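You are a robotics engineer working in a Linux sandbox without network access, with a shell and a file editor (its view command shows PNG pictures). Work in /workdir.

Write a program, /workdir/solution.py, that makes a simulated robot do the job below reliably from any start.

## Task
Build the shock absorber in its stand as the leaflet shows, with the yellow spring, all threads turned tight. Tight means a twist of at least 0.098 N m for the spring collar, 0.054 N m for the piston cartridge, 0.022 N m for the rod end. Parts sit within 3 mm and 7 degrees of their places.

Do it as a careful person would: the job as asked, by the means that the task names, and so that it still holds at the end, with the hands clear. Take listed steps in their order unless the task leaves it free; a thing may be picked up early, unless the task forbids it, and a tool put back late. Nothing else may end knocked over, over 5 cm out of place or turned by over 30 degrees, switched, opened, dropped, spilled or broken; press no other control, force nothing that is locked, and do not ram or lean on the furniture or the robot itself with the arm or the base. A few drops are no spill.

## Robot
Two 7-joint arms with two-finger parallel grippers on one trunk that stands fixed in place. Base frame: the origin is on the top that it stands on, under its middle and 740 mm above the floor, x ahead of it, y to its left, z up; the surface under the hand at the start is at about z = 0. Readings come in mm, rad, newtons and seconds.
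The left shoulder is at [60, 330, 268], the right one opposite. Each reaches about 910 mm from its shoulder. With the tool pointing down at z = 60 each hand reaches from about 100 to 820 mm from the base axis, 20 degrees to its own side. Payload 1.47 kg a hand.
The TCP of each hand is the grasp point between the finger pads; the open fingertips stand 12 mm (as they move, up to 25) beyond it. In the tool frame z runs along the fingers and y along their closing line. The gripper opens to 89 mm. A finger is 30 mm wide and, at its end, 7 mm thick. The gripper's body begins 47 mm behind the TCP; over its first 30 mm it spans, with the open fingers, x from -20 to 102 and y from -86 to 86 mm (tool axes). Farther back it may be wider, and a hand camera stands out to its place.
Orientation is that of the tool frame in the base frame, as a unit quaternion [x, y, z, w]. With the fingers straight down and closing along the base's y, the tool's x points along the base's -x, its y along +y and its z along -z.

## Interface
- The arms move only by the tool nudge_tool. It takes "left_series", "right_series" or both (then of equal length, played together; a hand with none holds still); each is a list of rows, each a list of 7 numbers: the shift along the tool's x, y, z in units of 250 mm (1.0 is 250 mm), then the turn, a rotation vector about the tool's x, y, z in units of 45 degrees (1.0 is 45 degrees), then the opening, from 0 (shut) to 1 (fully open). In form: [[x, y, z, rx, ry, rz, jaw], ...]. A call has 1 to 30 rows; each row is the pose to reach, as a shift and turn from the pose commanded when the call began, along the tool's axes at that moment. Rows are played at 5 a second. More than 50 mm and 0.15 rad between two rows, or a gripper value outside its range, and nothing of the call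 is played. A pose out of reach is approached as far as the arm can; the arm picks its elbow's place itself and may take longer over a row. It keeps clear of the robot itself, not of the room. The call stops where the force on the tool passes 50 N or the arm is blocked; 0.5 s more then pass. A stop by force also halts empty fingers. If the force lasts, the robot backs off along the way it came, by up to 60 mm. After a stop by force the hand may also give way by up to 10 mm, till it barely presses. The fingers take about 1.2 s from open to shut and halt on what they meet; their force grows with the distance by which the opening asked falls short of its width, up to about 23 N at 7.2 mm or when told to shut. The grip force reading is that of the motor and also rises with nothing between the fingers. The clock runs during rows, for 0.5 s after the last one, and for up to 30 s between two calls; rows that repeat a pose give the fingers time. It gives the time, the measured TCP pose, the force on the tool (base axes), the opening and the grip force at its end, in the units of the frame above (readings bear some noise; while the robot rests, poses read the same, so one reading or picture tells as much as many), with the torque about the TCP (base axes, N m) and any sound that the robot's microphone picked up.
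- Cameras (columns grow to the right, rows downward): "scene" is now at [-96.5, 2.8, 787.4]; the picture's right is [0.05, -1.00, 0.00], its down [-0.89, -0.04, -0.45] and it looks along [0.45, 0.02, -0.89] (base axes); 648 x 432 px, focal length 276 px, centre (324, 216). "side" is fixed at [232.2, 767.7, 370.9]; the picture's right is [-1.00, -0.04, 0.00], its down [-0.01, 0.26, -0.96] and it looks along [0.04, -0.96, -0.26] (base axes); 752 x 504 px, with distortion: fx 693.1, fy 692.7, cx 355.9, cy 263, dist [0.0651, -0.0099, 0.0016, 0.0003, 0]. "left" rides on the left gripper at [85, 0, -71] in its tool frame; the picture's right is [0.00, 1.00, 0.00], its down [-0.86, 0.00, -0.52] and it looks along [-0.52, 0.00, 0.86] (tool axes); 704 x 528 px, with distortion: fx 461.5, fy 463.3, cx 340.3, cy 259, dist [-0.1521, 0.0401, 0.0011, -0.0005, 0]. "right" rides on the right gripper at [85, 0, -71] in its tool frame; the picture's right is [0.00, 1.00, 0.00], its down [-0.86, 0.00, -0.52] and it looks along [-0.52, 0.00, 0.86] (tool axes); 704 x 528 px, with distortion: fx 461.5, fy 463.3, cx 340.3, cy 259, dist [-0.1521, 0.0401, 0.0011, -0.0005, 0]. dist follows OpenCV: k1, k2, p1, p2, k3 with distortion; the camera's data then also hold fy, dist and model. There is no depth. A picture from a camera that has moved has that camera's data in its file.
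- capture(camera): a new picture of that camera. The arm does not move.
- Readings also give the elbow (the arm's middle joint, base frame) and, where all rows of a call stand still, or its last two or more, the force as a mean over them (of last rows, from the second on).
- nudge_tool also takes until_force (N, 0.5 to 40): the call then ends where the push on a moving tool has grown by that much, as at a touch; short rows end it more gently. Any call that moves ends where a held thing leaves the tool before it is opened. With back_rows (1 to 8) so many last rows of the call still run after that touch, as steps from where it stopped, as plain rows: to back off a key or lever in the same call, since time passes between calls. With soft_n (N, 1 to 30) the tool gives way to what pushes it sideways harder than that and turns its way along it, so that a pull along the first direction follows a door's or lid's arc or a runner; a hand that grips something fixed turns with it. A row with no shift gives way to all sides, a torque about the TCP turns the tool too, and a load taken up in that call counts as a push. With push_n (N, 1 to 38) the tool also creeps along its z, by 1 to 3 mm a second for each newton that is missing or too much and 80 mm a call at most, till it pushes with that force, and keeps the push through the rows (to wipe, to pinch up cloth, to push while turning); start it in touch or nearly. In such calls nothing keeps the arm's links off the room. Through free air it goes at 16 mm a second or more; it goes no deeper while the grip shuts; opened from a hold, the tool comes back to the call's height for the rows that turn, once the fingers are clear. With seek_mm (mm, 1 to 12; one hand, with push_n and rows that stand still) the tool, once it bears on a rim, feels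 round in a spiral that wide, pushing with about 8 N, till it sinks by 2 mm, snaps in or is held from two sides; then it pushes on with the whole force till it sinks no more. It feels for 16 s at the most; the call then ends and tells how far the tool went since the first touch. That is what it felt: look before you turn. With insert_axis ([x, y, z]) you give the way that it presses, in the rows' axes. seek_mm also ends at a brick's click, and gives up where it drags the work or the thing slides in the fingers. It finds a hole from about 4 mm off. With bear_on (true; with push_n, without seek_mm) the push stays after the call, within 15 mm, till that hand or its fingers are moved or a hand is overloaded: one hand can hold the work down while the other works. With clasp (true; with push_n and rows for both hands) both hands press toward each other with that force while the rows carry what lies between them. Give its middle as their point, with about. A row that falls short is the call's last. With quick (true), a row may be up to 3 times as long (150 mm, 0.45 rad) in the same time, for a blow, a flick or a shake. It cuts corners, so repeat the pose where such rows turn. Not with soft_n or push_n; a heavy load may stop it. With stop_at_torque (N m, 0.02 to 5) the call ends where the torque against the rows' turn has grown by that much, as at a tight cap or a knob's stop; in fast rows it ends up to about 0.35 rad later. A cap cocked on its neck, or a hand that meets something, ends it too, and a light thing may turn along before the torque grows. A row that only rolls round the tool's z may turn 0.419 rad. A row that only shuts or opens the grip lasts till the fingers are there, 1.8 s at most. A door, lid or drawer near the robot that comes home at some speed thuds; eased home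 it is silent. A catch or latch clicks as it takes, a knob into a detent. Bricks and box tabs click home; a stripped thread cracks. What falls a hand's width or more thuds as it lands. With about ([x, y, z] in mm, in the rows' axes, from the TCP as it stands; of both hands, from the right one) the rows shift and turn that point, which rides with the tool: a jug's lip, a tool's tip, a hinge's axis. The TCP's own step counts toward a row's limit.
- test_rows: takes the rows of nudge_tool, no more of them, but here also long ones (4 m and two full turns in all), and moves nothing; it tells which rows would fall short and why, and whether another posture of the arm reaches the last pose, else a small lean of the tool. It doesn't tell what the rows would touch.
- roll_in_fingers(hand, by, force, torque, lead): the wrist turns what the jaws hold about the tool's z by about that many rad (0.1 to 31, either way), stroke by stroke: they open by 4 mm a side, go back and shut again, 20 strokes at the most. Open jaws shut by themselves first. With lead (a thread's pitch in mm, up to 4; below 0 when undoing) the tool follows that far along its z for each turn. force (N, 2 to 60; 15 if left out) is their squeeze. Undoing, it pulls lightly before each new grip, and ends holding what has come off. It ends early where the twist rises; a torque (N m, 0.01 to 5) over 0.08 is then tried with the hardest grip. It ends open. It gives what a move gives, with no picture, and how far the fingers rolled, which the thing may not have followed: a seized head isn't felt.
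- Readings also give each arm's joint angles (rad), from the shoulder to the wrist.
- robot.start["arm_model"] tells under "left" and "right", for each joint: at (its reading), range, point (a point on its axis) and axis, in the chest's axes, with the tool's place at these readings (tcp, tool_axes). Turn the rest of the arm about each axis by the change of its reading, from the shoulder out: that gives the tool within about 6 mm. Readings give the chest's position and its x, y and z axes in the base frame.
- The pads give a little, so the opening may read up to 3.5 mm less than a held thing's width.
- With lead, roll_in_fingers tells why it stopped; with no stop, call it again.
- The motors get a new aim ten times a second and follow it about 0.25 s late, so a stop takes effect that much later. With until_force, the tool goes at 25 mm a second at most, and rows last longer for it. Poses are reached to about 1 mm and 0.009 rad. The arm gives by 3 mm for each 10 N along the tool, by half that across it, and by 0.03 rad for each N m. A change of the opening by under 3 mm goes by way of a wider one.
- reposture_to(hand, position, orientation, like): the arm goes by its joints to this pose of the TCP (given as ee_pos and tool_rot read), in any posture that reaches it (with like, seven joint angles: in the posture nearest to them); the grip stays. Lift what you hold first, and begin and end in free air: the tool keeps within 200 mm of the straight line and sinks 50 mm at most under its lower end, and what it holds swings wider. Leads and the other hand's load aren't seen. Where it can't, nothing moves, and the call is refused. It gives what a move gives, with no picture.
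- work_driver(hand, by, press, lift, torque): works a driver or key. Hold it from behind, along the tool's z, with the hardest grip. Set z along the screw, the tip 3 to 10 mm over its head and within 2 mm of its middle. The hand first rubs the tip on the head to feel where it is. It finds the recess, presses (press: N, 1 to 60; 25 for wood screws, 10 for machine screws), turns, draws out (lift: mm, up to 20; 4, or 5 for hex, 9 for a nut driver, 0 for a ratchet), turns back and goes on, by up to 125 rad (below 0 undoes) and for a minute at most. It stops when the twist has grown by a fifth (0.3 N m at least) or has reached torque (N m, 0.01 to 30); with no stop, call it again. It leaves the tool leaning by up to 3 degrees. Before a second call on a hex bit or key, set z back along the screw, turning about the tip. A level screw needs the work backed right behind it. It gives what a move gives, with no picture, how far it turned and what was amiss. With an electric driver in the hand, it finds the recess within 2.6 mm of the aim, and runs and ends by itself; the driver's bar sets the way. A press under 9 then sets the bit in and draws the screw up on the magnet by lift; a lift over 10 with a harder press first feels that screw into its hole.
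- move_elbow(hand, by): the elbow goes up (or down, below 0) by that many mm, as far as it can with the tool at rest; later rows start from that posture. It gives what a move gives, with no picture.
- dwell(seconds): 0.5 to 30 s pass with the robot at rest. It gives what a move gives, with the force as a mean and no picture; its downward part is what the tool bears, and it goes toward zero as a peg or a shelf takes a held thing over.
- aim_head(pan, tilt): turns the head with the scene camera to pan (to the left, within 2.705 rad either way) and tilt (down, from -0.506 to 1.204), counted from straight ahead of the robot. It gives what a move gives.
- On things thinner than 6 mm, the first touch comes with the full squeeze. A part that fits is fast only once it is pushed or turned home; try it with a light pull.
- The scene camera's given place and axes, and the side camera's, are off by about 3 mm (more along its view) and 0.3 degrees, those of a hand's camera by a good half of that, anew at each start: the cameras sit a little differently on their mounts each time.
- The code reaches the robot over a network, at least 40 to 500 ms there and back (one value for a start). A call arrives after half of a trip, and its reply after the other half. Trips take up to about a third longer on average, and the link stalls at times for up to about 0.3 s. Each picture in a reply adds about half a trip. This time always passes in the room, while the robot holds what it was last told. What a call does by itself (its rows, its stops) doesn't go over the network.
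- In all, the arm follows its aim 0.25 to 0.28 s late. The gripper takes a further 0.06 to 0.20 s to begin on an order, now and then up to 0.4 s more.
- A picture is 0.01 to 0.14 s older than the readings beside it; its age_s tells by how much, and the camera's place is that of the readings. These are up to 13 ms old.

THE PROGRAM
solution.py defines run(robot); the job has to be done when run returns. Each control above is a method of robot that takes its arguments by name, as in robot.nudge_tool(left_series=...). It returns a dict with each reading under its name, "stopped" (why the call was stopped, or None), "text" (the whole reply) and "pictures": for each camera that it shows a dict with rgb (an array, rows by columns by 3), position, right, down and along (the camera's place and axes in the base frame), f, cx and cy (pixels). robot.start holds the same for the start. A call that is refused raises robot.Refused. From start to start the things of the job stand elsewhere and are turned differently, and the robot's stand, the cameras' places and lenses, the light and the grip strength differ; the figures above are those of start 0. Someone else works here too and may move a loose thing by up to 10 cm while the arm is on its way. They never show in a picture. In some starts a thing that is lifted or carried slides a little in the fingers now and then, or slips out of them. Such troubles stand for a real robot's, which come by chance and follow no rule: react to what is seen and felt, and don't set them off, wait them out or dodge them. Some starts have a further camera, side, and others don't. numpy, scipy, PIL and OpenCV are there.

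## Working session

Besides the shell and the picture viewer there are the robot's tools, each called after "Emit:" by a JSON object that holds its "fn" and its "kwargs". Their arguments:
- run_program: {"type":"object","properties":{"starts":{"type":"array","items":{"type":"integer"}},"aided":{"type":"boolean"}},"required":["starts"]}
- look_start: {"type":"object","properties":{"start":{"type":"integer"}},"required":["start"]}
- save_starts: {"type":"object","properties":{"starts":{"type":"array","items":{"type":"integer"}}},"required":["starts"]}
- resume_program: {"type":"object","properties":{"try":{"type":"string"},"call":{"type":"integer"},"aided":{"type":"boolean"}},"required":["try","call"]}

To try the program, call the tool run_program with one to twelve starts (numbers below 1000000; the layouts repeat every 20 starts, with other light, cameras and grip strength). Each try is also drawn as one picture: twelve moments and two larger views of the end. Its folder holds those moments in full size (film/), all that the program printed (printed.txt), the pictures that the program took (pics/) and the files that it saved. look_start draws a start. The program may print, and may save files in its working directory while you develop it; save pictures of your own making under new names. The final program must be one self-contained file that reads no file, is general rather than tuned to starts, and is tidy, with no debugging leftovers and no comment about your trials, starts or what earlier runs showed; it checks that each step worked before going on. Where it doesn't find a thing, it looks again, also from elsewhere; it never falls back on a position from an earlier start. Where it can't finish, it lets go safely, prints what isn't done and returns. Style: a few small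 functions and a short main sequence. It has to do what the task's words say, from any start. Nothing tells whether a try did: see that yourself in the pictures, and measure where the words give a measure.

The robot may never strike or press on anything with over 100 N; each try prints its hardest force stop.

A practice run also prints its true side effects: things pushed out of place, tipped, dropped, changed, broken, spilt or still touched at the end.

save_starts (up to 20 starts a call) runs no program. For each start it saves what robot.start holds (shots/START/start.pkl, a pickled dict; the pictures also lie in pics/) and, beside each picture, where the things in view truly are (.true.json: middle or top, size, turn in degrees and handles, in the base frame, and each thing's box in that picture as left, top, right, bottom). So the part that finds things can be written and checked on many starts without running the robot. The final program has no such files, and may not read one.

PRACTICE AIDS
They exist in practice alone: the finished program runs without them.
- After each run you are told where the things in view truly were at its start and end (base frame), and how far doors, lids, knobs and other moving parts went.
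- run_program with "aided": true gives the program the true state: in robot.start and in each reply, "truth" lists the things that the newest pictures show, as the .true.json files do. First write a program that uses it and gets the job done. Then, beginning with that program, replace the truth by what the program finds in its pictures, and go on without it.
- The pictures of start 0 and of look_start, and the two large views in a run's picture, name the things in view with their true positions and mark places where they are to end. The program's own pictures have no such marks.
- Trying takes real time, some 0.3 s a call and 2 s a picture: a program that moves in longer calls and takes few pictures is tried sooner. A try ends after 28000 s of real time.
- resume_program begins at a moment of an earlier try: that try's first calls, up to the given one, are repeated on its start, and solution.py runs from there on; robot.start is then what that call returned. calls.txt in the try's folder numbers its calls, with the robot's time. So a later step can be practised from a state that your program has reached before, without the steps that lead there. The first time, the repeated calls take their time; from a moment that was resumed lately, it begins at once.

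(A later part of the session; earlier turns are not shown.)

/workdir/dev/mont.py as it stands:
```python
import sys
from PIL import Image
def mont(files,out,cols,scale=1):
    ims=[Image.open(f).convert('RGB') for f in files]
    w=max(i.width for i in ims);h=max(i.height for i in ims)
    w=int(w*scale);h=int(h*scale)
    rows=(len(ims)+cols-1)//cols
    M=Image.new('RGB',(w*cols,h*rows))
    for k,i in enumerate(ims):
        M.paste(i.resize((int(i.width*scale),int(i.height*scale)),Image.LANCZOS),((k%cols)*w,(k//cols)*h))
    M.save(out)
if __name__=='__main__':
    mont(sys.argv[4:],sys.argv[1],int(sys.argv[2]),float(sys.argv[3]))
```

```bash
cd /workdir && cat src/h_build.py src/f_find.py
```

```text
# ---------------------------------------------------------------- building a part in

PIVOT = shift(0, 0, 20)
SLOT_PLAY = 3.5


def measure_axis(cell, views):
    """Finds how the shock absorber, which rocks a little in its stand, leans."""
    firm = [part for part in cell.built if not isinstance(part, Spring)]
    if firm:
        shape = Shape([piece._replace(frame=part.place @ piece.frame) for part in firm for piece in part.pieces])
        others, pivot = cell.fixtures() + cell.things(but=firm), cell.stand @ PIVOT
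        trials = [fit(shape, pivot @ turn("x", tilt) @ inv(PIVOT), views, pivot, [0.6, 0.6, 0.3, 1.5, 1.5, 0], others) for tilt in (-3.5, 0, 3.5)]
        cell.axis, share = max(trials, key=lambda trial: trial[1])
        print("axis", [round(t[1], 2) for t in trials], (inv(cell.stand) @ cell.axis @ [0, 0, 20, 1])[:3], (inv(cell.stand) @ cell.axis @ [0, 0, cell.mouth, 1])[:3])  # DEV
        for part in cell.built:
            part.pose = cell.axis @ part.place


def over_stand(cell, arm):
    """Carries the part to just above the stand; gives the turn about the stand's axis at which it is held there."""
    part, grasp = arm.load, inv(arm.hold)
    low = cell.stand @ shift(0, 0, cell.lowest(part, grasp, arm.width))
    wished = turn("z", -15 * arm.sign)[:3, 0]
    options = []
    for degrees in ANY_SPIN if cell.built else (0, 180):
        spin, askew = turn("z", degrees), not part.round and degrees % 180 > 0
        options.append((angle(-(low @ spin @ grasp)[:3, 0], wished) / 60 + 10 * askew, spin))
    solids = cell.fixtures() + cell.things(but=[part, *cell.built])
    spin, = cheapest(options, lambda spin: effort(arm, low @ spin @ grasp, arm.width, solids), "no way to the stand")
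    cell.tried.append(low @ spin @ grasp)
    overhang = max(0, -apply(grasp, gripper_points(round(arm.width)))[:, 2].min())
    arm.go(cell.axis @ shift(0, 0, cell.mouth + overhang + 12) @ spin @ grasp)
    arm.slide(arm.aim)
    return spin


def line_up(cell, arm):
    """Measures the held part and the shock absorber below it with both hands' cameras."""
    part, observer = arm.load, cell.other(arm)
    foot = apply(part.pose, part.cloud[part.cloud[:, 2] < 12][::2])
    below = apply(cell.axis, grid([0], [0], part.pose[2, 3] - np.arange(12, 42, 3)))
    observer.grip(FULL_OPENING)
    views = cell.watch(observer, np.vstack([foot, below]), (20, 35), [part, *cell.built], [cell.capture(arm)])
    observer.park()
    measure_hold(arm, views)
    measure_axis(cell, views)


def enter(cell, arm, spin):
    """Lowers the held part gently over the top of the shock absorber; gives the height of its foot if it went on."""
    def tool(foot):
        return cell.axis @ shift(0, 0, foot) @ spin @ inv(arm.hold)

    def height():
        return (inv(cell.axis) @ part.pose)[2, 3]

    part = arm.load
    above, inside = part.gate + 2.5, max(part.gate - 6, part.seat + part.play - 1)
    arm.slide(tool(height()), step=3, until_force=3)
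    if arm.slide(tool(above), step=3, until_force=3):
        for _ in range(3):
            arm.settle(tool(above))
            state(arm, 'above'); print((inv(cell.axis) @ part.pose)[:3, 3])  # DEV
            arm.slide(shift((inside - above) * cell.axis[:3, 2]) @ arm.aim, step=1, until_force=3)
            state(arm, 'entered'); print((inv(cell.axis) @ part.pose)[:3, 3])  # DEV
            if height() < inside + 2.3:
                return height()
            arm.slide(tool(above), step=3)
    arm.slide(shift(12 * cell.axis[:3, 2]) @ arm.aim)
    return None


def put(cell, arm):
    """Threads the held part onto the shock absorber."""
    part, spin = arm.load, over_stand(cell, arm)
    for _ in range(5):
        line_up(cell, arm)
        part.height = enter(cell, arm, spin)
        if part.height is not None:
            part.spin = spin_of(spin)
            return
    raise Trouble(f"the {part.name} does not go on")


def set_upright(cell, arm, offset=np.eye(4)):
    """Brings the shock absorber upright by the part on it that the hand holds."""
    tool = cell.stand @ offset @ arm.load.place @ inv(arm.hold)
    arm.slide(tool, step=2, until_force=5)
    arm.settle(tool)
    cell.axis = cell.stand
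    state(arm, 'upright')  # DEV


def press_home(cell, arm):
    """Lowers the held part on the shock absorber till it bears on something, or the hand can go no lower."""
    part = arm.load
    lowest = cell.lowest(part, inv(arm.hold), arm.width)
    for height, step, force in [(lowest + 3, 2.5, 4), (lowest - 3, 0.7, 3)]:
        if height < part.height:
            arm.slide(shift(0, 0, height - part.height) @ arm.aim, step=step, until_force=force)
            part.height = part.pose[2, 3]
        state(arm, 'low'); print((inv(cell.stand) @ part.pose)[:3, 3], lowest)  # DEV


def screw(cell, arm):
    """Turns the held part down its thread, till the twist has twice risen well beyond what it needs."""
    part, arm.load = arm.load, None
    stops = []
    while len(stops) < 6 and not part.tight:
        stop = cell.call("roll_in_fingers", hand=arm.side, by=31.0, force=15, torque=2 * part.torque + 0.01, lead=1.0)["stopped"]
        state(arm, 'rolled'); print(brief(cell.reply))  # DEV
        arm.aim, arm.opening = arm.pose, float(arm.read("grip_width"))
        if stop and "twist" not in stop:
            raise Trouble(f"turning the {part.name} ended: {stop}")
        stops.append(bool(stop))
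        part.tight = sum(stops[-2:]) == 2
        arm.settle(shift(*cell.stand[:2, 3], part.seat + 0.5 + arm.hold[2, 3]) @ DOWN, 0.8)


def inspect(cell, part):
    """Looks whether the part is on the shock absorber, and how high."""
    part.height, part.pose = None, cell.axis @ shift(0, 0, part.height or part.gate)
    views = close_views(cell, apply(cell.axis @ shift(0, 0, part.seat), part.cloud), (20, 35), but=[part, *cell.built])
    part.pose = None
    measure_axis(cell, views)
    others, finds = cell.fixtures() + cell.things(), []
    for height, spin in grid(np.arange(part.seat, part.gate + 4, 6), [0] if part.round or not cell.built else [0, 45, 90, 135]):
        pose = cell.axis @ shift(0, 0, height) @ turn("z", spin)
        slack = [0.7, 0.7, 2, 1, 1, 15 * (not part.round)] if cell.built else [0.6, 0.6, 2, 3, 2, 0]
        finds.append(fit(part, pose, views, pose, slack, others))
    pose, share = max(finds, key=lambda find: find[1])
    place = inv(cell.axis) @ pose
    print("inspect", part.name, len(views), [(round(s, 2), round((inv(cell.axis) @ p)[2, 3], 1)) for p, s in sorted(finds, key=lambda f: -f[1])[:4]], place[:3, 3], true(cell, part))  # DEV
    if share > 0.35:
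        part.pose, part.height, part.spin = pose, place[2, 3], spin_of(place)
    if part.done:
        part.height = part.seat
    else:
        part.tight = False


def advance(cell, part, attempt):
    """Brings the part onto the shock absorber, or takes hold of it there, and gets it as far home as that hold allows."""
    if part.height is None:
        locate(cell, part, enough=min(0.95 + 0.1 * attempt, 1.25))
        arm = pick(cell, part)
        put(cell, arm)
    else:
        arm, grasp = approach(cell, part)
        close_on(arm, part, grasp)
        if isinstance(part, Body):
            arm.slide(LIFT @ arm.aim, step=8)
            part.height = None
            put(cell, arm)
    set_upright(cell, arm)
    press_home(cell, arm)
    if part.torque and in_line(inv(arm.hold), 1.2) and part.height < part.seat + part.play + 1.5:
        screw(cell, arm)
    let_go(arm)


def build_in(cell, part):
    """Works on the part till it is seen to be home."""
    cell.tried.clear()
    for attempt in range(12):
        print("=====", part.name, cell.robot.n - 1, cell.reply["clock"])  # DEV
        try:
            advance(cell, part, attempt)
        except Trouble as trouble:
            print(f"Trying again: {trouble}.")
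            clear_hands(cell)
        if part.height is not None or part.pose is None:
            inspect(cell, part)
        if part.done:
            return
    raise Trouble(f"the {part.name} could not be built in")


def straighten(cell):
    """Tightening turns and tips the shock absorber within its play in the stand; this sets it straight again.

    It rolls on its eye and stays up only where that bears on an end of the slot, so it is set a trifle to one side.
    """
    def tipped():
        return (inv(cell.stand) @ top.pose)[1, 3]

    top = cell.parts[-1]
    for attempt in range(12):
        side = -np.copysign(1, tipped())
        print("===== straighten", cell.robot.n - 1, cell.reply["clock"], top.spin, side)  # DEV
        cell.tried.clear()
        try:
            arm, grasp = approach(cell, top)
            close_on(arm, top, grasp)
            top.spin += 0 if attempt else np.clip(1.5 - top.spin, 0, SLOT_PLAY)
            set_upright(cell, arm, shift(0, 2.3 * side, 0.4) @ turn("x", 0.4 * side))
            let_go(arm)
        except Trouble as trouble:
            print(f"Trying again: {trouble}.")
            clear_hands(cell)
        inspect(cell, top)
        if not top.done:
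            build_in(cell, top)
        if abs(tipped()) < 2:
            return
    raise Trouble("the shock absorber does not stay upright")


# ---------------------------------------------------------------- finding the parts

def stand_out(cell, view, part):
    """How well each pixel is the middle of a patch that has the part's colour and about its size."""
    depth = np.linalg.norm(view.on_level(view.centre, 15)[0] - view.pose[:3, 3])
    size = np.ptp(part.paint, axis=0).max() * view.focal[0] / min(depth, 450)
    colour = view.colour(part.colour)
    if part.colour in ("pale", "dark"):
        holders = [(x, y, radius + 3, BOARD_TOP, height + 1) for x, y, radius, height in PEGS] + [(-30, 0, 14, STAND_TOP, STAND_TOP)]
        stand, top = [view.outline([apply(cell.stand, grid([-x, x], [-y, y], z))]) for x, y, z in
                      [(42, 52, [BOARD_TOP, STAND_TOP]), (34, 44, [STAND_TOP])]]
        colour = colour * (1 - stand + top) * (1 - view.outline(apply(cell.board @ shift(x, y, 0), surface([Piece(*sizes)])) for x, y, *sizes in holders))
    inner, outer = [cv2.blur(np.nan_to_num(colour), (int(width) | 1,) * 2) for width in (0.5 * min(size, 60), 2.4 * size)]
    return inner - outer + 0 * colour


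def likely_spots(cell, part, views, middle, half, count):
    """The places around the middle at which most views show the part's colour."""
    size = np.ptp(part.paint, axis=0)
    step = size[:2].min() / 3.5
    spots = grid(*[np.arange(m - h, m + h, step) for m, h in zip(middle, half)], np.arange(4, part.length + STAND_TOP, 1.5 * step))
    maps = [stand_out(cell, view, part) for view in views]
    votes = (np.array([view.sample(image, chunk) for view, image in zip(views, maps)]) for chunk in np.array_split(spots, len(spots) // 20000 + 1))
    scores = np.hstack([np.nansum(vote, 0) / (np.isfinite(vote).sum(0) + 1.5) for vote in votes])
    order = np.argsort(-scores)[:6000]
    spots = spots[order[scores[order] > 0.1]]
    spots = spots[gap(cell.fixtures() + cell.shoulders + cell.things(but=[part]), spots[:, None]) > 2]
    found = []
    while len(spots) and len(found) < count:
        found.append(spots[0])
        spots = spots[np.linalg.norm(spots - spots[0], axis=1) > 0.8 * size.max() + 12]
    return found


def contrast(part, poses, views, ground, blur=1.5):
    """For each pose: how much more of the part's colour lies just inside its outline than just outside.

    A pose in which it does not rest on the ground gets less.
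    """
    points = carry(poses, part.paint[::len(part.paint) // 90 + 1])
    ways = circle(1.7, 0)[0][:, :2] / 1.7
    steps = []
    for view in views:
        pixels = np.float32(view.project(points))
        outline = np.take_along_axis(pixels, (pixels @ np.float32(ways.T)).argmax(1)[..., None], 1)
        offsets = np.array([-2, -0.8, 0.8, 2])[:, None, None, None] * blur * ways * view.focal / np.linalg.norm(view.pose[:3, 3] - points[0, 0])
        shown = read_pixels(view.colour(part.colour), outline + offsets)
        steps.append(shown[:2].mean(0) - shown[2:].mean(0))
    share = np.nansum(steps, (0, 2)) / (np.isfinite(steps).sum((0, 2)) + 0.3 * np.isnan(steps).sum((0, 2)))
    return share - 0.03 * (np.abs(gap(ground, carry(poses, part.cloud[::2]))).clip(1.5, 15) - 1.5)


def trial_poses(part, spot, views, ground):
    """Some different poses in which the part fits the patch of colour at the spot, and their contrasts."""
    rng = np.random.default_rng(0)
    middle = shift(0, 0, np.ptp(part.paint[:, 2]) / 2 + part.paint[:, 2].min())
    ways = np.vstack([grid([0, 45, 90, 135], [0, 180], [0]), grid(range(0, 360, 45), [35, 90, 145], [0])])
    poses = np.array([shift(spot) @ turn("zyz", *way) for way in ways])
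    freedom = np.where(ways[:, 1:2] % 180 == 0, [0, 0, 0.3], 0.3)[:, None]
    for scale in np.geomspace(1, 0.1, 12):
        noise = rng.normal(size=(2, len(ways), 20, 3)) * scale * (np.arange(20) > 0)[:, None]
        moves = np.tile(np.eye(4), (len(ways), 20, 1, 1))
        moves[..., :3, :3] = Rotation.from_rotvec((noise[0] * freedom).reshape(-1, 3)).as_matrix().reshape(-1, 20, 3, 3)
        moves[..., :3, 3] = noise[1] * (np.ptp(part.paint, axis=0) + 10) / 6
        trials = poses[:, None] @ moves
        scores = contrast(part, trials.reshape(-1, 4, 4) @ inv(middle), views, ground, 1 + 2.5 * scale).reshape(len(ways), -1)
        poses = trials[np.arange(len(ways)), scores.argmax(1)]
    chosen = []
    for score, pose in sorted(zip(scores.max(1), poses @ inv(middle)), key=lambda pair: -pair[0] - 0.05 * (abs(pair[1][2, 2]) > 0.999)):
        if all(angle(pose[:3, 2], other[:3, 2]) > 25 or not (part.round or abs(pose[:3, 0] @ other[:3, 0]) > 0.9) for _, other in chosen):
            chosen.append((score, pose))
    return chosen[:5]


def fit_resting(part, pose, views, others, slack=1.0):
    """Fits the part to the views; if it is all but upright or upside down, it is taken to be just that."""
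    middle = shift(0, 0, part.paint[:, 2].mean())
    spin = 0 if part.round else 8 * slack
    if abs(pose[2, 2]) < 0.9999:
        pose, share = fit(part, pose, views, pose @ middle, [1.2 * slack] * 3 + [5 * slack] * 2 + [spin], others)
    if abs(pose[2, 2]) > np.cos(np.radians(6)):
        level = along(np.zeros(3), np.sign(pose[2, 2]) * pose[:3, 2])
        pose = shift((pose @ middle)[:3, 3]) @ inv(level) @ shift(-(pose @ middle)[:3, 3]) @ pose
        pose, share = fit(part, pose, views, pose @ middle, [1.2 * slack] * 3 + [0, 0, spin], others)
    return pose, share


def best_of(finds):
    return max(finds, key=lambda find: find[0], default=(0.0, np.eye(4)))


def judge(part, pose, views, others):
    """The pose fitted to the views, after how well it agrees with them."""
    pose, share = fit_resting(part, pose, views, others)
    return share + contrast(part, pose[None], views, others)[0], pose


def search(cell, part, views, middle, half):
    """Where the views show the like of the part within half of the middle: scores and poses, the best first."""
    others = cell.fixtures() + cell.shoulders + cell.things(but=[part])
    finds = []
    for spot in likely_spots(cell, part, views, middle, half, 5):
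        seeing = [view for view in views if view.sees(spot + grid([-5, 5], [-5, 5], [4]), others).mean() > 0.7]
        seeing = sorted(seeing, key=lambda view: np.linalg.norm(view.pose[:3, 3] - spot))[:5]
        if len(seeing) > 1:
            trials = trial_poses(part, spot, seeing, [solid for solid in others if solid(spot) < part.length + 30])
            judged = [judge(part, pose, seeing, others) for score, pose in trials if score > max(0.1, trials[0][0] - 0.25)]
            finds.append(best_of(judged))
    return sorted(finds, key=lambda find: -find[0])


def survey(cell, part, views, wider=0):
    """The poses anywhere on the top in which the part may lie, the most likely first."""
    finds = search(cell, part, views, cell.stand[:2, 3], np.add((260, 370), wider))
    print("survey", part.name, [(round(s, 2), p[:3, 3].round().tolist()) for s, p in finds])  # DEV
    poses = []
    for score, pose in finds:
        if score > 0.5 and all(np.linalg.norm((pose - other) @ [0, 0, part.length / 2, 1]) > 20 for other in poses):
            poses.append(pose)
    return poses


def find_parts(cell, views):
    for part in cell.parts:
        part.pose = next(iter(survey(cell, part, views)), None)


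def polish(part, score, pose, views, others):
    """Tries the part lying every way round at that place, then small changes of the best pose; gives score and pose."""
    rng, middle = np.random.default_rng(0), shift(0, 0, part.length / 2)
    finds = [(score, pose)]
    for bearing in range(0, 360, 20):
        lying = shift((pose @ middle)[:3, 3]) @ turn("zy", bearing, 90) @ inv(middle)
        finds.append(judge(part, shift(0, 0, np.clip(-gap(others, apply(lying, part.cloud)), -3, 3)) @ lying, views, others))
    for count in range(40):
        change = shift(rng.normal(0, 1.5, 3)) @ swing(rng.normal(0, 0.15, 3)) @ (DOWN if count % 4 == 3 else np.eye(4))
        finds.append(judge(part, best_of(finds)[1] @ middle @ change @ inv(middle), views, others))
    return best_of(finds)


def recognise(cell, part, views, spot, guesses=()):
    """The score and the pose with which close views show the part best around the spot."""
    others = cell.fixtures() + cell.things(but=[part])
    finds = search(cell, part, views, spot[:2], (25, 25)) + [judge(part, guess, views, others) for guess in guesses]
    score, pose = best_of(finds)
    if 0.5 < score < 1.35:
        score, pose = polish(part, score, pose, views, others)
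    return score, part.spun(pose, views, others)


def look_closely(cell, part, guess):
    """The part's score and pose in close views of the guess; no score if they rather show a part that looks like it."""
    def centre(pose):
        return apply(pose, part.paint).mean(0)

    part.pose, score, pose = guess, 0, guess
    with suppress(NoWay):
        views = close_views(cell, apply(guess, part.cloud), (35, 50, 65), but=[part])
        score, pose = recognise(cell, part, views, centre(guess), [guess])
        print("close", part.name, round(score, 2), pose[:3, 3].round(1).tolist(), round(angle(pose[:3, 2], UP)), true(cell, part))  # DEV
    part.pose = None
    for rival in cell.parts:
        if 0.85 < score < 1.3 and rival is not part and rival.height is None and {part.colour, rival.colour} <= {"pale", "dark"}:
            rival_score, rival_pose = recognise(cell, rival, views, centre(pose))
            print("rival", rival.name, round(rival_score, 2), rival_pose[:3, 3].round(1).tolist())  # DEV
            if rival_score > score and gap(rival.solids(rival_pose), centre(pose)[None]) < 4:
                rival.pose, score = rival_pose, 0
    return score, shift(0, 0, np.clip(-gap(cell.fixtures(), apply(pose, part.cloud)), 0, 1)) @ pose


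def locate(cell, part, enough):
    """Finds the part where it was last seen, or else in new views of the top; it looks on till a score is enough."""
    def guesses():
        if part.pose is not None:
            yield part.pose
        for wider in (0, 120):
            yield from survey(cell, part, [view for arm in cell.arms for view in sweep(cell, arm, wider)], wider)

    finds = []
    for guess in guesses():
        finds.append(look_closely(cell, part, guess))
        if finds[-1][0] > enough:
            break
    score, pose = best_of(finds)
    if score < 0.85:
        raise Trouble(f"the {part.name} is not to be seen")
    part.pose = pose
```

```bash
cd /workdir && cat dev/t_why.py dev/t_mc.py dev/t_plan2.py dev/at.py dev/harness.py dev/x_full.py; cat runs/030_start47/out.txt | tail -40
```

```text
from at import *
import builtins; P=builtins.print
R=Run('030_start47'); n=[k for nm,k in R.steps if nm=='spring cup'][4]
cell=R.at(n-8); cup=cell.parts[5]; P(cup.pose)
solids=cell.fixtures()+cell.things(but=[cup]); from collections import Counter; C=Counter()
for kind,ways in enumerate(cup.grasps):
    for g in ways:
        tool=cup.pose@g.tool
        if lean(tool)>=66: continue
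        pts=apply(tool,swept_points(g.width)); gs=[gap([s],pts) for s in solids+cell.shoulders]
        if min(gs)<.5: C['hand',int(np.argmin(gs))]+=1; continue
        for arm in cell.arms:
            before,strain=arm.postures(tool@BACK)
            joints,reached=arm.refine(np.array([tool,LIFT@tool]),np.tile(before,(2,1)),ease=0,rounds=10)
            lg=[gap([s],*arm.links(np.vstack([joints,before]))).min() for s in solids]
            P(arm.side,'lean',round(lean(tool)),'bearing',round(np.degrees(np.arctan2(-tool[1,2],-tool[0,2]))),'x',tool[:3,0],inv(g.tool)[:3,3],g.width,'gap',round(min(gs),1),int(np.argmin(gs)),'strain',strain.round(1),arm.strain(joints)[0].round(1),reached,round(min(lg)),int(np.argmin(lg)))
P(C)
# Monte Carlo: the other worker moves a part; is there a grasp and a route?
from prep import *
import builtins; P=builtins.print
quiet()
def to_pose(cell,arm,pose,j=None):
    j=arm.postures(pose)[0][0] if j is None else j; r=cell.reply
    r[arm.side+'_joint angles']=j; r[arm.side+'_ee_pos']=pose[:3,3]; r[arm.side+'_tool_rot']=Rotation.from_matrix(pose[:3,:3]).as_quat(); arm.aim=pose
def setup(n):
    cell,vs,th=prepared(n); cell.reply=dict(cell.reply)
    for a in cell.arms:
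        a.slide=lambda p,a=a,**k:(to_pose(cell,a,p,a.refine(p[None],a.joints[None],ease=0)[0][0]),True)[1]
        a.swing_to=lambda p,j,a=a:(to_pose(cell,a,p,j),True)[1]
    return cell,pickle.load(open(f'/tmp/poses{n}.pkl','rb'))
def reset(cell,poses,i):
    for k,(p,Q) in enumerate(zip(cell.parts,poses)):
        p.height=p.seat if k<i else None; p.spin=0
        p.pose=cell.stand@p.place if k<i else shift(0,0,np.clip(-gap(cell.fixtures(),apply(Q,p.cloud)),0,1))@Q
    for a in cell.arms: to_pose(cell,a,a.rest); a.opening=89.; a.load=None
    cell.tried.clear()
def moved(cell,part,rng):
    pose=part.pose
    if 8<angle(pose[:3,2],UP)%180<60 or 120<angle(pose[:3,2],UP)<172: pose=along(pose[:3,3],UP)
    for _ in range(200):
        a=rng.uniform(0,2*np.pi); d=rng.uniform(50,100); Q=shift(d*np.cos(a),d*np.sin(a),0)@pose
        c=apply(Q,part.cloud); on=(np.abs(apply(inv(cell.board),c)[:,:2])<(100,240)).all(1)
        if on.any() and not on.all(): continue
        Q=shift(0,0,9*on.all()+0.4-c[:,2].min())@Q; c=apply(Q,part.cloud)
        S=cell.fixtures(); S=S[1:6]+S[7:]+cell.shoulders+cell.things(but=[part])
        if gap(S,c)>2: return Q
def attempt(cell,part):
    msgs=[]
    for k in range(4):
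        keep=part.pose.copy()
        try:
            arm,g=approach(cell,part); tool=part.pose@g.tool; arm.slide(tool); arm.load,arm.hold,arm.width,arm.opening=part,inv(g.tool),g.width,0
            arm.slide(LIFT@tool)
            try: arm.park()
            except Trouble: msgs.append('noback'); raise
            return msgs+['ok']
        except Trouble as e:
            msgs.append('nograsp' if 'take' in str(e) else 'noroute'); part.pose=keep
            for a in cell.arms: to_pose(cell,a,a.rest); a.opening=89.; a.load=None
            if msgs[-1]=='nograsp': break
    return msgs
if __name__=='__main__':
    bad=[]; cnt=0
    for n in map(int,sys.argv[2:]):
        cell,poses=setup(n); rng=np.random.default_rng(n)
        for i in range(1,7):
            for rep in range(int(sys.argv[1])):
                reset(cell,poses,i); part=cell.parts[i]; Q=moved(cell,part,rng)
                if Q is None: continue
                part.pose=Q; t=time.time(); m=attempt(cell,part); cnt+=1
                if m!=['ok']: P(n,part.name,Q[:3,3].round(),'rel',apply(inv(cell.board),Q[:3,3])[:2].round(),'tilt',round(angle(Q[:3,2],UP)),m,round(time.time()-t),'s',flush=True); bad.append((n,i,Q,m))
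    P(cnt,'cases',len(bad),'troubled',sum(m[-1]!='ok' for *_,m in bad),'failed'); pickle.dump(bad,open(f'/tmp/mcbad{sys.argv[2]}.pkl','wb'))
# plans for the real layouts
from prep import *
quiet()
for n in map(int,sys.argv[1:]):
    cell,vs,th=prepared(n)
    for arm in cell.arms:
        j,_=arm.postures(arm.rest); cell.reply[arm.side+'_joint angles']=j[0]; cell.reply[arm.side+'_ee_pos']=arm.rest[:3,3]; cell.reply[arm.side+'_tool_rot']=Rotation.from_matrix(arm.rest[:3,:3]).as_quat(); arm.aim=arm.rest
    f=f'/tmp/poses{n}.pkl'
    if not os.path.exists(f):
        for part in cell.parts:
            fs=search(cell,part,vs,th[part.name]['centre'][:2],(25,25)); fs=[x for x in fs if len(part.pieces)==1 or abs(angle(x[1][:3,2],UP)-th[part.name]['tilt'])<30] or fs; part.pose=fs[0][1]
        pickle.dump([p.pose for p in cell.parts],open(f,'wb'))
    for p,P in zip(cell.parts,pickle.load(open(f,'rb'))): p.pose=shift(0,0,np.clip(-gap(cell.fixtures(),apply(P,p.cloud)),0,1))@P
    out=[]
    for part in cell.parts:
        try:
            arm,g=plan_grasp(cell,part); ho=np.isinf(putting_cost(cell,part,g)); o=inv(g.tool)@[0,0,np.mean([b[:2] for b in part.bands if b[2]==g.width][0]),1]
            s=f"{arm.side[0]} p{lean(g.tool):.0f} l{lean(part.pose@g.tool):.0f} x{o[0]:.0f} z{o[2]:.0f}{' HO' if ho else ''}"
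            if ho:
                arm.load,arm.hold,arm.width=part,inv(g.tool),g.width
                class Got(Exception): pass
                def go(p): raise Got(p)
                arm.go=go
                try: hand_over(cell,arm)
                except Got as e:
                    tb=e.__traceback__.tb_next; L=tb.tb_frame.f_locals; s+=f" >w{L['grasp'].width:.0f} z{inv(L['grasp'].tool)[2,3]:.0f} l{lean(e.args[0]):.0f},{lean(L['pose']@L['grasp'].tool):.0f}"
                except Trouble: s+=' NOHO'
                arm.load=None
            else:
                arm.load,arm.hold,arm.width=part,inv(g.tool),g.width; arm.go=lambda p:None; arm.slide=lambda p:None
                try: sp=over_stand(cell,arm); s+='' if part.round or abs(sp[0,0])>.99 else ' ASKEW'
                except Trouble: s+=' NOPUT'
                arm.load=None
        except Trouble as e: s='NONE'
        out.append(f'{s:21s}'); part.height=part.seat; part.pose=cell.stand@part.place; cell.tried.clear()
    print(f'{n:2d}','|'.join(out),flush=True)
from prep import *
def states(run):
    f=open(rundir(run)+'/states.pkl','rb'); out={}
    while True:
        try: n,s=pickle.load(f); out[n]=s
        except EOFError: return out
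class Run:
    """cell state and views at any call of a recorded run"""
    def __init__(s,run):
        s.log=readlog(run); s.st=states(run); s.cell=logcell(s.log); s.caps=[k for k,x in enumerate(s.log) if x[0]=='capture']
        s.out=open(rundir(run)+'/out.txt').read().splitlines()
        s.steps=[(l[6:].rsplit(' ',2)[0],int(l.split()[-2])) for l in s.out if l.startswith('=====') and 'straighten' not in l]
    def at(s,n):
        """state just before call n+1"""
        cell=s.cell; c,arms,parts=s.st[n]; vars(cell).update(c)
        for p,d in zip(cell.parts,parts): vars(p).update(d)
        for a,d in zip(cell.arms,arms): vars(a).update(d); a.load=next((p for p in cell.parts if p.name==d['load']),None)
        cell.reply={**cell.reply,**[x[2] for x in s.log[:n+1] if isinstance(x[2],dict) and 'left_ee_pos' in x[2]][-1]}
        return cell
    def views(s,lo,hi): return [logview(s.cell,s.log,k) for k in s.caps if lo<=k<=hi]
    def span(s,name,i=0):
        j=[j for j,(n,k) in enumerate(s.steps) if n==name][i]; return s.steps[j][1],(s.steps[j+1][1] if j+1<len(s.steps) else len(s.log)-2)
    def truth(s,n): return logtruth(s.log,n+1)


# ======== dev harness
import pickle as _pickle, time as _time, traceback as _tb
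np.set_printoptions(suppress=True, precision=2, linewidth=200, legacy='1.25')
_out = open('out.txt', 'w'); say = print
def print(*a, **k): say(*a, **k, file=_out); _out.flush()
_plain = (np.ndarray, float, int, bool, str, type(None), np.floating)
def snapshot(cell):
    keep = lambda o: {k: v for k, v in vars(o).items() if isinstance(v, _plain)}
    return keep(cell), [keep(a) | {'load': a.load and a.load.name} for a in cell.arms], [{k: v for k, v in keep(p).items() if k in ('pose', 'height', 'tight', 'spin')} for p in cell.parts]
def restore(cell):
    import base64
    c, arms, parts = _pickle.loads(base64.b64decode(STATE)); vars(cell).update(c)
    for p, d in zip(cell.parts, parts): vars(p).update(d)
    for a, d in zip(cell.arms, arms):
        vars(a).update(d); a.load = next((p for p in cell.parts if p.name == d['load']), None)
_cell_init = Cell.__init__
def _init(self, robot):
    _cell_init(self, robot); robot.cell = self
Cell.__init__ = _init
class Recorder:
    def __init__(s, robot):
        s.robot, s.start, s.Refused = robot, robot.start, robot.Refused
        s.f = open('log.pkl', 'wb'); s.states = open('states.pkl', 'wb'); s.cell = None; s.n = 0; s.truth = {}; s.save('start', {}, robot.start)
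    def save(s, name, k, r):
        if isinstance(r, dict):
            for t in r.get('truth') or []: s.truth[t['name']] = t
            r = dict(r)
            r['pictures'] = {c: {**p, 'rgb': cv2.imencode('.png', p['rgb'], [16, 1])[1]} for c, p in (r.get('pictures') or {}).items()}
        _pickle.dump((name, k, r), s.f); s.f.flush(); s.n += 1
    def __getattr__(s, name):
        def call(**k):
            s.states.write(_pickle.dumps((s.n - 1, snapshot(s.cell) if s.cell else None))); s.states.flush()
            try: r = getattr(s.robot, name)(**k)
            except s.Refused as e:
                s.save(name, k, str(e)); print('REFUSED', name, e); raise
            s.save(name, k, r); return r
        return call
def true_pose(robot, name):
    t = robot.truth[name]; return np.array(t['centre'], float), t
def state(arm, tag=''):
    r = arm.cell.reply; h = arm.side
    print(f"[{arm.cell.robot.n-1}]", tag, h, 't', r['clock'], r[h+'_ee_pos'], 'F', r[h+'_ft_force'], 'T', r[h+'_torque'], 'w', r[h+'_grip_width'], r[h+'_finger_force'], (r['stopped'] or '')[:90])
def from_truth(cell):
    for p in cell.parts:
        t = cell.robot.truth.get(p.name)
        if t and t['tilt'] in (0, 180):
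            p.pose = shift(t['centre']) @ turn('zx', t['yaw'] + 90, t['tilt']) @ shift(0, 0, -p.length / 2)
def brief(r): return [l for l in r['text'].split('\n') if not l.startswith(('left', 'right', 'clock', 'chest', 'head'))]
def true(cell, part):
    t = getattr(cell.robot, 'truth', {}).get(part.name)
    return t and f"TRUE {np.int32(t['centre']).tolist()} tilt {t['tilt']} yaw {t['yaw']:.0f}"
_run = run
def run(robot):
    import resource
    robot = Recorder(robot)
    try: _run(robot)
    except Exception: print(_tb.format_exc()); raise
    u = resource.getrusage(0)
    say(open('out.txt').read().splitlines()[-1], sum('Trying again' in l for l in open('out.txt')), 'retries', u.ru_maxrss // 1024, 'MB', round(u.ru_utime), 's')
last look 0.77 0.81 [0.04 0.27 0.  ]
Trying again: the fingers did not close on the spring cup.
===== spring cup 408 1044.3
close spring cup 0.02 [144.1, 13.0, 0.1] 0 None
survey spring cup [(1.16, [73.0, 13.0, -0.0]), (0.95, [78.0, 12.0, 16.0]), (0.48, [485.0, -44.0, 47.0]), (0.46, [322.0, 182.0, 25.0]), (0.45, [241.0, -22.0, 42.0])]
close spring cup 1.2 [73.1, 13.3, 0.4] 0 None
rival rod end 0.77 [85.5, 5.4, 6.5]
Trying again: the left arm found no way to its place.
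===== spring cup 474 1194.5
close spring cup 1.36 [72.5, 13.3, -0.1] 0 None
Trying again: the left arm found no way to its place.
===== spring cup 493 1253.6
close spring cup 1.35 [72.6, 13.1, -0.2] 0 None
Trying again: no way to take the spring cup.
===== spring cup 508 1308.6
close spring cup 1.37 [72.6, 12.9, -0.1] 0 None
Trying again: no way to take the spring cup.
===== spring cup 523 1357.0
close spring cup 1.29 [72.5, 13.4, -0.4] 0 None
rival rod end 0.76 [68.4, 24.2, 7.7]
Trying again: no way to take the spring cup.
===== spring cup 538 1415.1
close spring cup 1.33 [72.7, 13.2, -0.0] 0 None
Trying again: no way to take the spring cup.
===== spring cup 556 1475.5
close spring cup 1.34 [72.7, 13.1, -0.0] 0 None
Trying again: no way to take the spring cup.
===== spring cup 574 1535.7
close spring cup 1.35 [72.6, 13.4, 0.1] 0 None
Trying again: no way to take the spring cup.
===== spring cup 592 1595.1
close spring cup 1.36 [72.7, 13.4, -0.0] 0 None
Trying again: no way to take the spring cup.
===== spring cup 610 1656.6
close spring cup 1.34 [72.6, 13.0, 0.2] 0 None
Trying again: no way to take the spring cup.
===== spring cup 628 1718.3
close spring cup 1.39 [72.6, 13.0, -0.0] 0 None
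Trying again: no way to take the spring cup.
Stopped: the spring cup could not be built in. Not done: building in the spring cup, building in the rod end, setting it straight.
```

```bash
cd /workdir && cat src/c_view.py src/d_fit.py
```

```text
# ---------------------------------------------------------------- pictures

class View:
    """A picture and the camera that took it."""

    def __init__(self, picture, arm=None):
        self.picture = picture["rgb"]
        self.focal = np.array([picture["f"], picture.get("fy", picture["f"])])
        self.centre = np.array([picture["cx"], picture["cy"]])
        self.dist = np.array(picture.get("dist", np.zeros(5)), float)
        self.arm = arm
        if arm:
            self.tool, self.opening = arm.pose, float(arm.read("grip_width"))
            self.fingers = self.outline(apply(self.tool, grid(*zip(*b))) for b in gripper_boxes(self.opening)[:6])
            self.other_hand = arm.cell.other(arm).solids()
        else:
            self.given = shift(picture["position"])
            self.given[:3, :3] = np.transpose([picture["right"], picture["down"], picture["along"]])
            self.fingers = self.outline([])

    @property
    def rgb(self):
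        return np.float32(self.picture)

    @property
    def pose(self):
        return self.tool @ self.arm.mount if self.arm else self.given

    def project(self, points, pose=None):
        pose = self.pose if pose is None else pose
        p = (points - pose[:3, 3]) @ pose[:3, :3]
        x, y = np.moveaxis(np.clip(p[..., :2] / np.maximum(p[..., 2:], 1), -1.5, 1.5), -1, 0)
        k1, k2, p1, p2, k3 = self.dist
        r = x * x + y * y
        bend = 1 + r * (k1 + r * (k2 + r * k3))
        flat = [x * bend + 2 * p1 * x * y + p2 * (r + 2 * x * x), y * bend + 2 * p2 * x * y + p1 * (r + 2 * y * y)]
        return np.stack(flat, -1) * self.focal + self.centre

    def rays(self, pixels):
        matrix = np.array([[self.focal[0], 0, self.centre[0]], [0, self.focal[1], self.centre[1]], [0, 0, 1]])
        flat = cv2.undistortPoints(np.reshape(pixels, (-1, 1, 2)).astype(float), matrix, self.dist)[:, 0]
        rays = np.c_[flat, np.ones(len(flat))] @ self.pose[:3, :3].T
        return rays / np.linalg.norm(rays, axis=1, keepdims=True)

    def on_level(self, pixels, height):
        """Where the pixels' rays meet the level plane at that height."""
        rays, eye = self.rays(pixels), self.pose[:3, 3]
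        return eye + rays * ((height - eye[2]) / np.minimum(rays[:, 2], -0.02))[:, None]

    def outline(self, clouds):
        """A mask of the pixels that the convex hulls of the point clouds cover."""
        mask = np.zeros(self.picture.shape[:2], np.uint8)
        for cloud in clouds:
            cv2.fillConvexPoly(mask, cv2.convexHull(np.int32(self.project(cloud) * 8)), 1, shift=3)
        return mask.astype(np.float32)

    def sample(self, image, points):
        """The image's values at the points; NaN outside of the picture."""
        return read_pixels(image, self.project(points))

    def sees(self, points, solids):
        """Which of the points lie in the picture, hidden neither by a hand nor by the solids."""
        seen = self.sample(self.fingers, points) == 0
        ways = self.pose[:3, 3] - points
        lengths = np.linalg.norm(ways, axis=1)
        middle = points.mean(0)
        sight = np.linspace(middle, self.pose[:3, 3], 60)
        reach = np.linalg.norm(points - middle, axis=1).max() + 5
        near = [solid for solid in [*solids, *self.other_hand] if solid(sight).min() < reach]
        gone, pending = np.full(len(points), 0.5), np.flatnonzero(seen)
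        while near and len(pending):
            room = gap(near, (points + ways * (gone / lengths)[:, None])[pending, None])
            seen[pending[room < -0.1]] = False
            gone[pending] += np.maximum(room, 0.5 + 0.04 * gone[pending])
            pending = pending[seen[pending] & (gone[pending] < lengths[pending])]
        return seen

    @lru_cache(6)
    def slopes(self):
        return image_slopes(np.log(self.rgb + 25))

    def on_mat(self):
        """A mask of the pixels that show the board."""
        rows, columns = [range(2, size, 4) for size in self.fingers.shape]
        spots = apply(inv(self.arm.cell.board), self.on_level(grid(rows, columns)[:, ::-1], BOARD_TOP))
        return cv2.resize(np.float32((np.abs(spots[:, :2]) < (97, 237)).all(1)).reshape(len(rows), -1), self.fingers.shape[::-1])

    @lru_cache(22)
    def colour(self, name):
        """How well each pixel shows that colour, judged against the colour of the board's mat; NaN on the fingers."""
        red, green, blue = cv2.split(np.log((cv2.GaussianBlur(self.rgb, (0, 0), 0.7) + 6) / np.float32(self.arm.mat + 6)))
        ruddy, sunny = red - green, green - blue
        if name == "red":
            shown = ramp(ruddy - np.maximum(sunny, 0), 0.4, 0.8)
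        elif name == "blue":
            shown = ramp(ruddy, -0.2, -0.4) * ramp(sunny, -0.15, -0.3)
        elif name == "gold":
            shown = ramp(sunny, 0.5, 0.7) * ramp(ruddy, 0.15, 0.25) * ramp(ruddy, 0.7, 0.5)
        elif name == "yellow":
            shown = filled(np.uint8((sunny - 1.3 * ruddy > 0.22) & (ruddy > 0) & (green > -1.6)), 30)
        else:
            odd = ramp(sunny, 0.22, 0.15) * np.maximum(1 - self.on_mat(), ramp(ruddy + sunny, 0.05, 0.12))
            dark = ramp(green + 0.8 * sunny.clip(0, 0.3), -0.45, -0.7)
            plain = ramp(ruddy, 0.45, 0.35) * ramp(ruddy, -0.3, -0.2) * ramp(sunny, -0.25, -0.15)
            shown = np.maximum(odd * (1 - dark), 0.7 * dark) if name == "pale" else np.maximum(dark, odd * ramp(green, 0.8, -0.3))
            shown = cv2.morphologyEx(plain * shown, cv2.MORPH_OPEN, np.ones((3, 3)))
        return np.where(cv2.dilate(self.fingers, np.ones((7, 7))) > 0, np.nan, shown)


def ramp(values, zero, one):
    return np.clip((values - zero) / (one - zero), 0, 1)


def filled(mask, radius):
    """The mask with the gaps closed into which no disc of that radius fits."""
    free = cv2.distanceTransform(np.pad(1 - mask, radius + 2, constant_values=1), cv2.DIST_L2, cv2.DIST_MASK_PRECISE) > radius
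    depth = cv2.distanceTransform(np.uint8(~free), cv2.DIST_L2, cv2.DIST_MASK_PRECISE)
    return np.clip(depth - radius + 0.5, 0, 1)[radius + 2:-radius - 2, radius + 2:-radius - 2]


def read_pixels(image, pixels):
    flat = np.float32(pixels).reshape(-1, 2)
    padded = np.resize(flat, (len(flat) // 1000 + 1, 1000, 2))
    values = cv2.remap(image, padded, None, cv2.INTER_LINEAR, borderValue=[np.nan] * 4)
    return values.reshape(-1, *image.shape[2:])[:len(flat)].reshape(*pixels.shape[:-1], *image.shape[2:])


def image_slopes(image):
    """How fast each channel changes from column to column, and from row to row."""
    soft = cv2.GaussianBlur(image, (0, 0), 0.6)
    return [np.atleast_3d(cv2.Scharr(soft, cv2.CV_32F, *way) / 32) for way in ((1, 0), (0, 1))]


def warmth(rgb):
    """High on the wooden top, low on the board's mat and on paper, whatever the brightness."""
    soft = cv2.GaussianBlur(rgb, (0, 0), 0.8) + 4
    return np.log(soft[..., 0] / soft[..., 2])


def level_pose(x, y, degrees):
    return shift(x, y, 0) @ turn("z", degrees)


def find_outline(views, inner, outer, guess, spans, steps):
    """The level pose (x, y, turn) at which the points inner look cool and the points outer look like wood."""
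    maps = [np.where(view.fingers > 0, np.nan, warmth(view.rgb)) for view in views]
    points = np.stack([inner, outer])
    best = np.array(guess, float)
    for step in steps:
        trials = best + grid(*[np.arange(-s, s + 1e-6, d) for s, d in zip(spans, step)])
        scores = []
        for chunk in np.array_split(trials, len(trials) // 400 + 1):
            turned = np.einsum("nij,abj->nabi", Rotation.from_euler("z", chunk[:, 2:], degrees=True).as_matrix(), points)
            turned[..., :2] += chunk[:, None, None, :2]
            steps_up = [np.diff(view.sample(image, turned), axis=1)[:, 0] for view, image in zip(views, maps)]
            scores.append(np.nan_to_num(np.clip(steps_up, -0.7, 0.7)).mean((0, 2)))
        scores = np.hstack(scores)
        best, spans = trials[scores.argmax()], np.array(step) * 1.5
    return best, scores.max()


def find_board(view):
    """The board's pose (its middle, on the top) from a picture of the whole top."""
    def rim(grow):
        x, y = 96 + grow, 236 + grow
        return np.vstack([grid([-x, x], np.linspace(-220, 220, 23), [BOARD_TOP]), grid(np.linspace(-80, 80, 12), [-y, y], [BOARD_TOP])])
    rough, _ = find_outline([view], rim(-14), rim(18), (330, 0, 0), (220, 300, 30), [(14, 14, 5)])
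    best, score = find_outline([view], rim(-4), rim(4), rough, (15, 15, 5), [(3, 3, 1), (0.7, 0.7, 0.2)])
    return level_pose(*best) if score > 0.2 else None


def leaflet_point(across, up):
    return np.stack(np.broadcast_arrays(up * np.cos(LEAFLET_SLOPE), across, up * np.sin(LEAFLET_SLOPE)), -1)


def find_leaflet(views, guess, spans):
    """The leaflet's pose (the middle of its lower edge), within the spans (x, y, turn) of the guess."""
    def rim(grow):
        ups = np.linspace(15, 150, 10)
        return np.vstack([leaflet_point(np.linspace(-195, 195, 24), -grow),
                          leaflet_point(210 + grow, ups), leaflet_point(-210 - grow, ups)])
    start = (*guess[:2, 3], spin_of(guess))
    rough, _ = find_outline(views, rim(-12), rim(12), start, spans, [(10, 10, 3)])
    best, score = find_outline(views, rim(-4), rim(5), rough, (15, 15, 4), [(3, 3, 1), (1, 1, 0.3)])
    return level_pose(*best) if score > 0.2 / len(views) else None


BOARD_TOP = 9.0
LEAFLET_SLOPE = np.radians(62)



# ---------------------------------------------------------------- fitting shapes to pictures

Piece = namedtuple("Piece", "radius low high bore frame", defaults=(0.0, np.eye(4)))


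def circle(radius, height):
    """Points on a level circle, and its tangents there."""
    angles = np.linspace(0, 2 * np.pi, int(4 * radius) + 6, endpoint=False)
    cos, sin = np.cos(angles), np.sin(angles)
    return np.c_[radius * cos, radius * sin, height + 0 * cos], np.c_[-sin, cos, 0 * cos]


def line(start, end):
    way = np.subtract(end, start)
    count = int(np.linalg.norm(way) / 1.3) + 1
    return start + np.outer((np.arange(count) + 0.5) / count, way), np.tile(way / np.linalg.norm(way), (count, 1))


def joined(curves):
    return [np.vstack(column) for column in zip(*curves)]


class Shape:
    """A rigid thing made of round pieces."""

    def __init__(self, pieces):
        self.pieces = pieces

    def solids(self, pose):
        return [cylinder(pose @ piece.frame, *piece[:4]) for piece in self.pieces]

    def contour(self, eye):
        """The rims and side lines that an eye at that place may see: points and tangents."""
        curves = []
        for radius, low, high, bore, frame in self.pieces:
            x, y, _ = apply(inv(frame), eye)
            own = [circle(r, z) for r in (radius, bore) if r for z in (low, high)]
            for side in np.arctan2(y, x) + np.array([-1, 1]) * np.arccos(min(radius / np.hypot(x, y), 1)):
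                own.append(line(*grid([radius * np.cos(side)], [radius * np.sin(side)], [low, high])))
            curves += [(apply(frame, points), tangents @ frame[:3, :3].T) for points, tangents in own]
        return joined(curves)

    def slopes(self, view, pose):
        return view.slopes()


def edge_profiles(shape, pose, view, frame, others, reach):
    """Across each visible point of the contour: where edges lie (in half pixels), and how far it moves with the shape."""
    points, tangents = shape.contour(apply(inv(pose), view.pose[:3, 3]))
    points, tangents = apply(pose, points), tangents @ pose[:3, :3].T
    pixels = view.project(points)
    ahead = view.project(points + tangents) - pixels
    length = np.linalg.norm(ahead, axis=1)
    keep = view.sees(points, [*shape.solids(pose), *others]) & (length > 0.15 * length.max())
    points, pixels, ahead = points[keep], pixels[keep], ahead[keep] / length[keep, None]
    across = ahead[:, ::-1] * [-1, 1]
    axes = frame[:3, :3].T
    moves = [0.1 * axis for axis in axes] + [np.radians(0.1) * np.cross(axis, points - frame[:3, 3]) for axis in axes]
    gains = np.stack([20 * ((view.project(points + move) - pixels) * across).sum(1) for move in moves], 1)

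    spots = pixels[:, None] + np.arange(-reach, reach + 1)[:, None] / 2 * across[:, None]
    spots = spots + np.array([-1.2, 0, 1.2])[:, None, None, None] * ahead[:, None]
    dx, dy = [np.nan_to_num(read_pixels(slope, spots)).mean(0) for slope in shape.slopes(view, pose)]
    steep, sideways = [np.sqrt(((dx * way[:, 0, None, None] + dy * way[:, 1, None, None]) ** 2).mean(-1)) for way in (across, ahead)]
    peak = (steep > np.roll(steep, 1, 1)) & (steep >= np.roll(steep, -1, 1)) & (steep > 2 * sideways)
    peak[:, [0, -1]] = False
    return peak * steep ** 2 / (steep ** 2 + 0.03 ** 2), gains


def climb(edges, gains, changes, prior, widths):
    """Pulls each trial change of pose onto the nearest edges; gives the best one and the share of the contour on edges."""
    ticks = np.arange(edges.shape[1]) - edges.shape[1] // 2
    rows = np.arange(len(edges))
    for width in widths:
        mass, moment = [gaussian_filter1d(e, width, mode="constant") * width * 2.5 for e in (edges, edges * ticks)]
        for _ in range(3):
            moved = changes @ gains.T
            columns = np.clip(np.rint(moved).astype(int), ticks[0], ticks[-1]) - ticks[0]
            weights = np.minimum(mass[rows, columns], 1)
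            aims = moment[rows, columns] / (mass[rows, columns] + 1e-6) + moved - ticks[columns]
            pulls = weights[:, None] * gains.T / (4 * width) ** 2
            changes = np.linalg.solve(pulls @ gains + np.diag(prior[1]), pulls @ aims[..., None] + (prior[0] * prior[1])[:, None])[..., 0]
    best = np.argmax(weights.sum(1) - 2 * ((changes - prior[0]) ** 2 @ prior[1]))
    return changes[best], weights[best].mean()


def fit(shape, pose, views, frame, spread, others=()):
    """The pose near the given one at which the shape's contour lies on edges, and the share of it that does.

    spread tells how far off the pose may be, along and about the axes of the frame (mm and degrees).
    """
    spread, total = np.maximum(spread, 1e-3), np.zeros(6)
    for trials, reach, widths in [(60, 48, (5, 3, 2)), (1, 10, (2, 1.5))]:
        edges, gains = joined(edge_profiles(shape, pose, view, frame, others, reach) for view in views)
        if len(edges) < 20:
            return pose, 0.0
        changes = np.random.default_rng(0).normal(size=(trials, 6)) * spread * (np.arange(trials) > 0)[:, None]
        change, share = climb(edges, gains, changes, (-total, spread ** -2.0), widths)
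        motion = frame @ shift(change[:3]) @ swing(np.radians(change[3:])) @ inv(frame)
        pose, frame, total = motion @ pose, motion @ frame, total + change
    return pose, share
```

```bash
cd /workdir/dev && export OMP_NUM_THREADS=1 && timeout 300 python t_why.py 2>&1 | tail -60
```

```text
[[-0.99  0.15  0.   72.46]
 [-0.15 -0.99  0.   13.25]
 [ 0.    0.    1.   -0.1 ]
 [ 0.    0.    0.    1.  ]]
left lean 60 bearing 24 x [-0.46 -0.2   0.87] [-17.63  -0.    27.52] 27.8 gap 0.6 7 strain [0.3] [0.6 0.3] [ True  True] 18 26
right lean 60 bearing 24 x [-0.46 -0.2   0.87] [-17.63  -0.    27.52] 27.8 gap 0.6 7 strain [0.2] [0.3 0.2] [ True  True] 2 26
Counter({('hand', 2): 2062, ('hand', 0): 1549, ('hand', 1): 1470, ('hand', 3): 667, ('hand', 5): 544, ('hand', 4): 65, ('hand', 7): 63, ('hand', 26): 57, ('hand', 8): 2})
```

```bash
cd /workdir && ls runs/030_start47 runs/030_start47/film; ls runs/030_start47/pics | wc -l; ls runs/030_start47/pics | tail -30
```

```text
runs/030_start47:
calls.txt
film
film.png
log.pkl
out.txt
pics
printed.txt
solution.py
states.pkl

runs/030_start47/film:
00_0s.png
01_32s.png
02_79s.png
03_146s.png
04_218s.png
05_344s.png
06_544s.png
07_924s.png
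08_1083s.png
09_1265s.png
10_1589s.png
11_1774s.png
252
616_left.json
616_left.png
620_left.json
620_left.png
626_left.json
626_left.png
635_left.json
635_left.png
639_left.json
639_left.png
644_left.json
644_left.png
654_left.json
654_left.png
658_left.json
658_left.png
663_left.json
663_left.png
672_left.json
672_left.png
676_left.json
676_left.png
682_left.json
682_left.png
691_left.json
691_left.png
695_left.json
695_left.png
700_left.json
700_left.png
```

```bash
cd /workdir && python dev/mont.py dev/m.png 3 0.7 runs/030_start47/pics/69[15]_left.png runs/030_start47/pics/700_left.png runs/030_start47/pics/67[26]_left.png runs/030_start47/film/11_1774s.png
```

```text
(no output)
```

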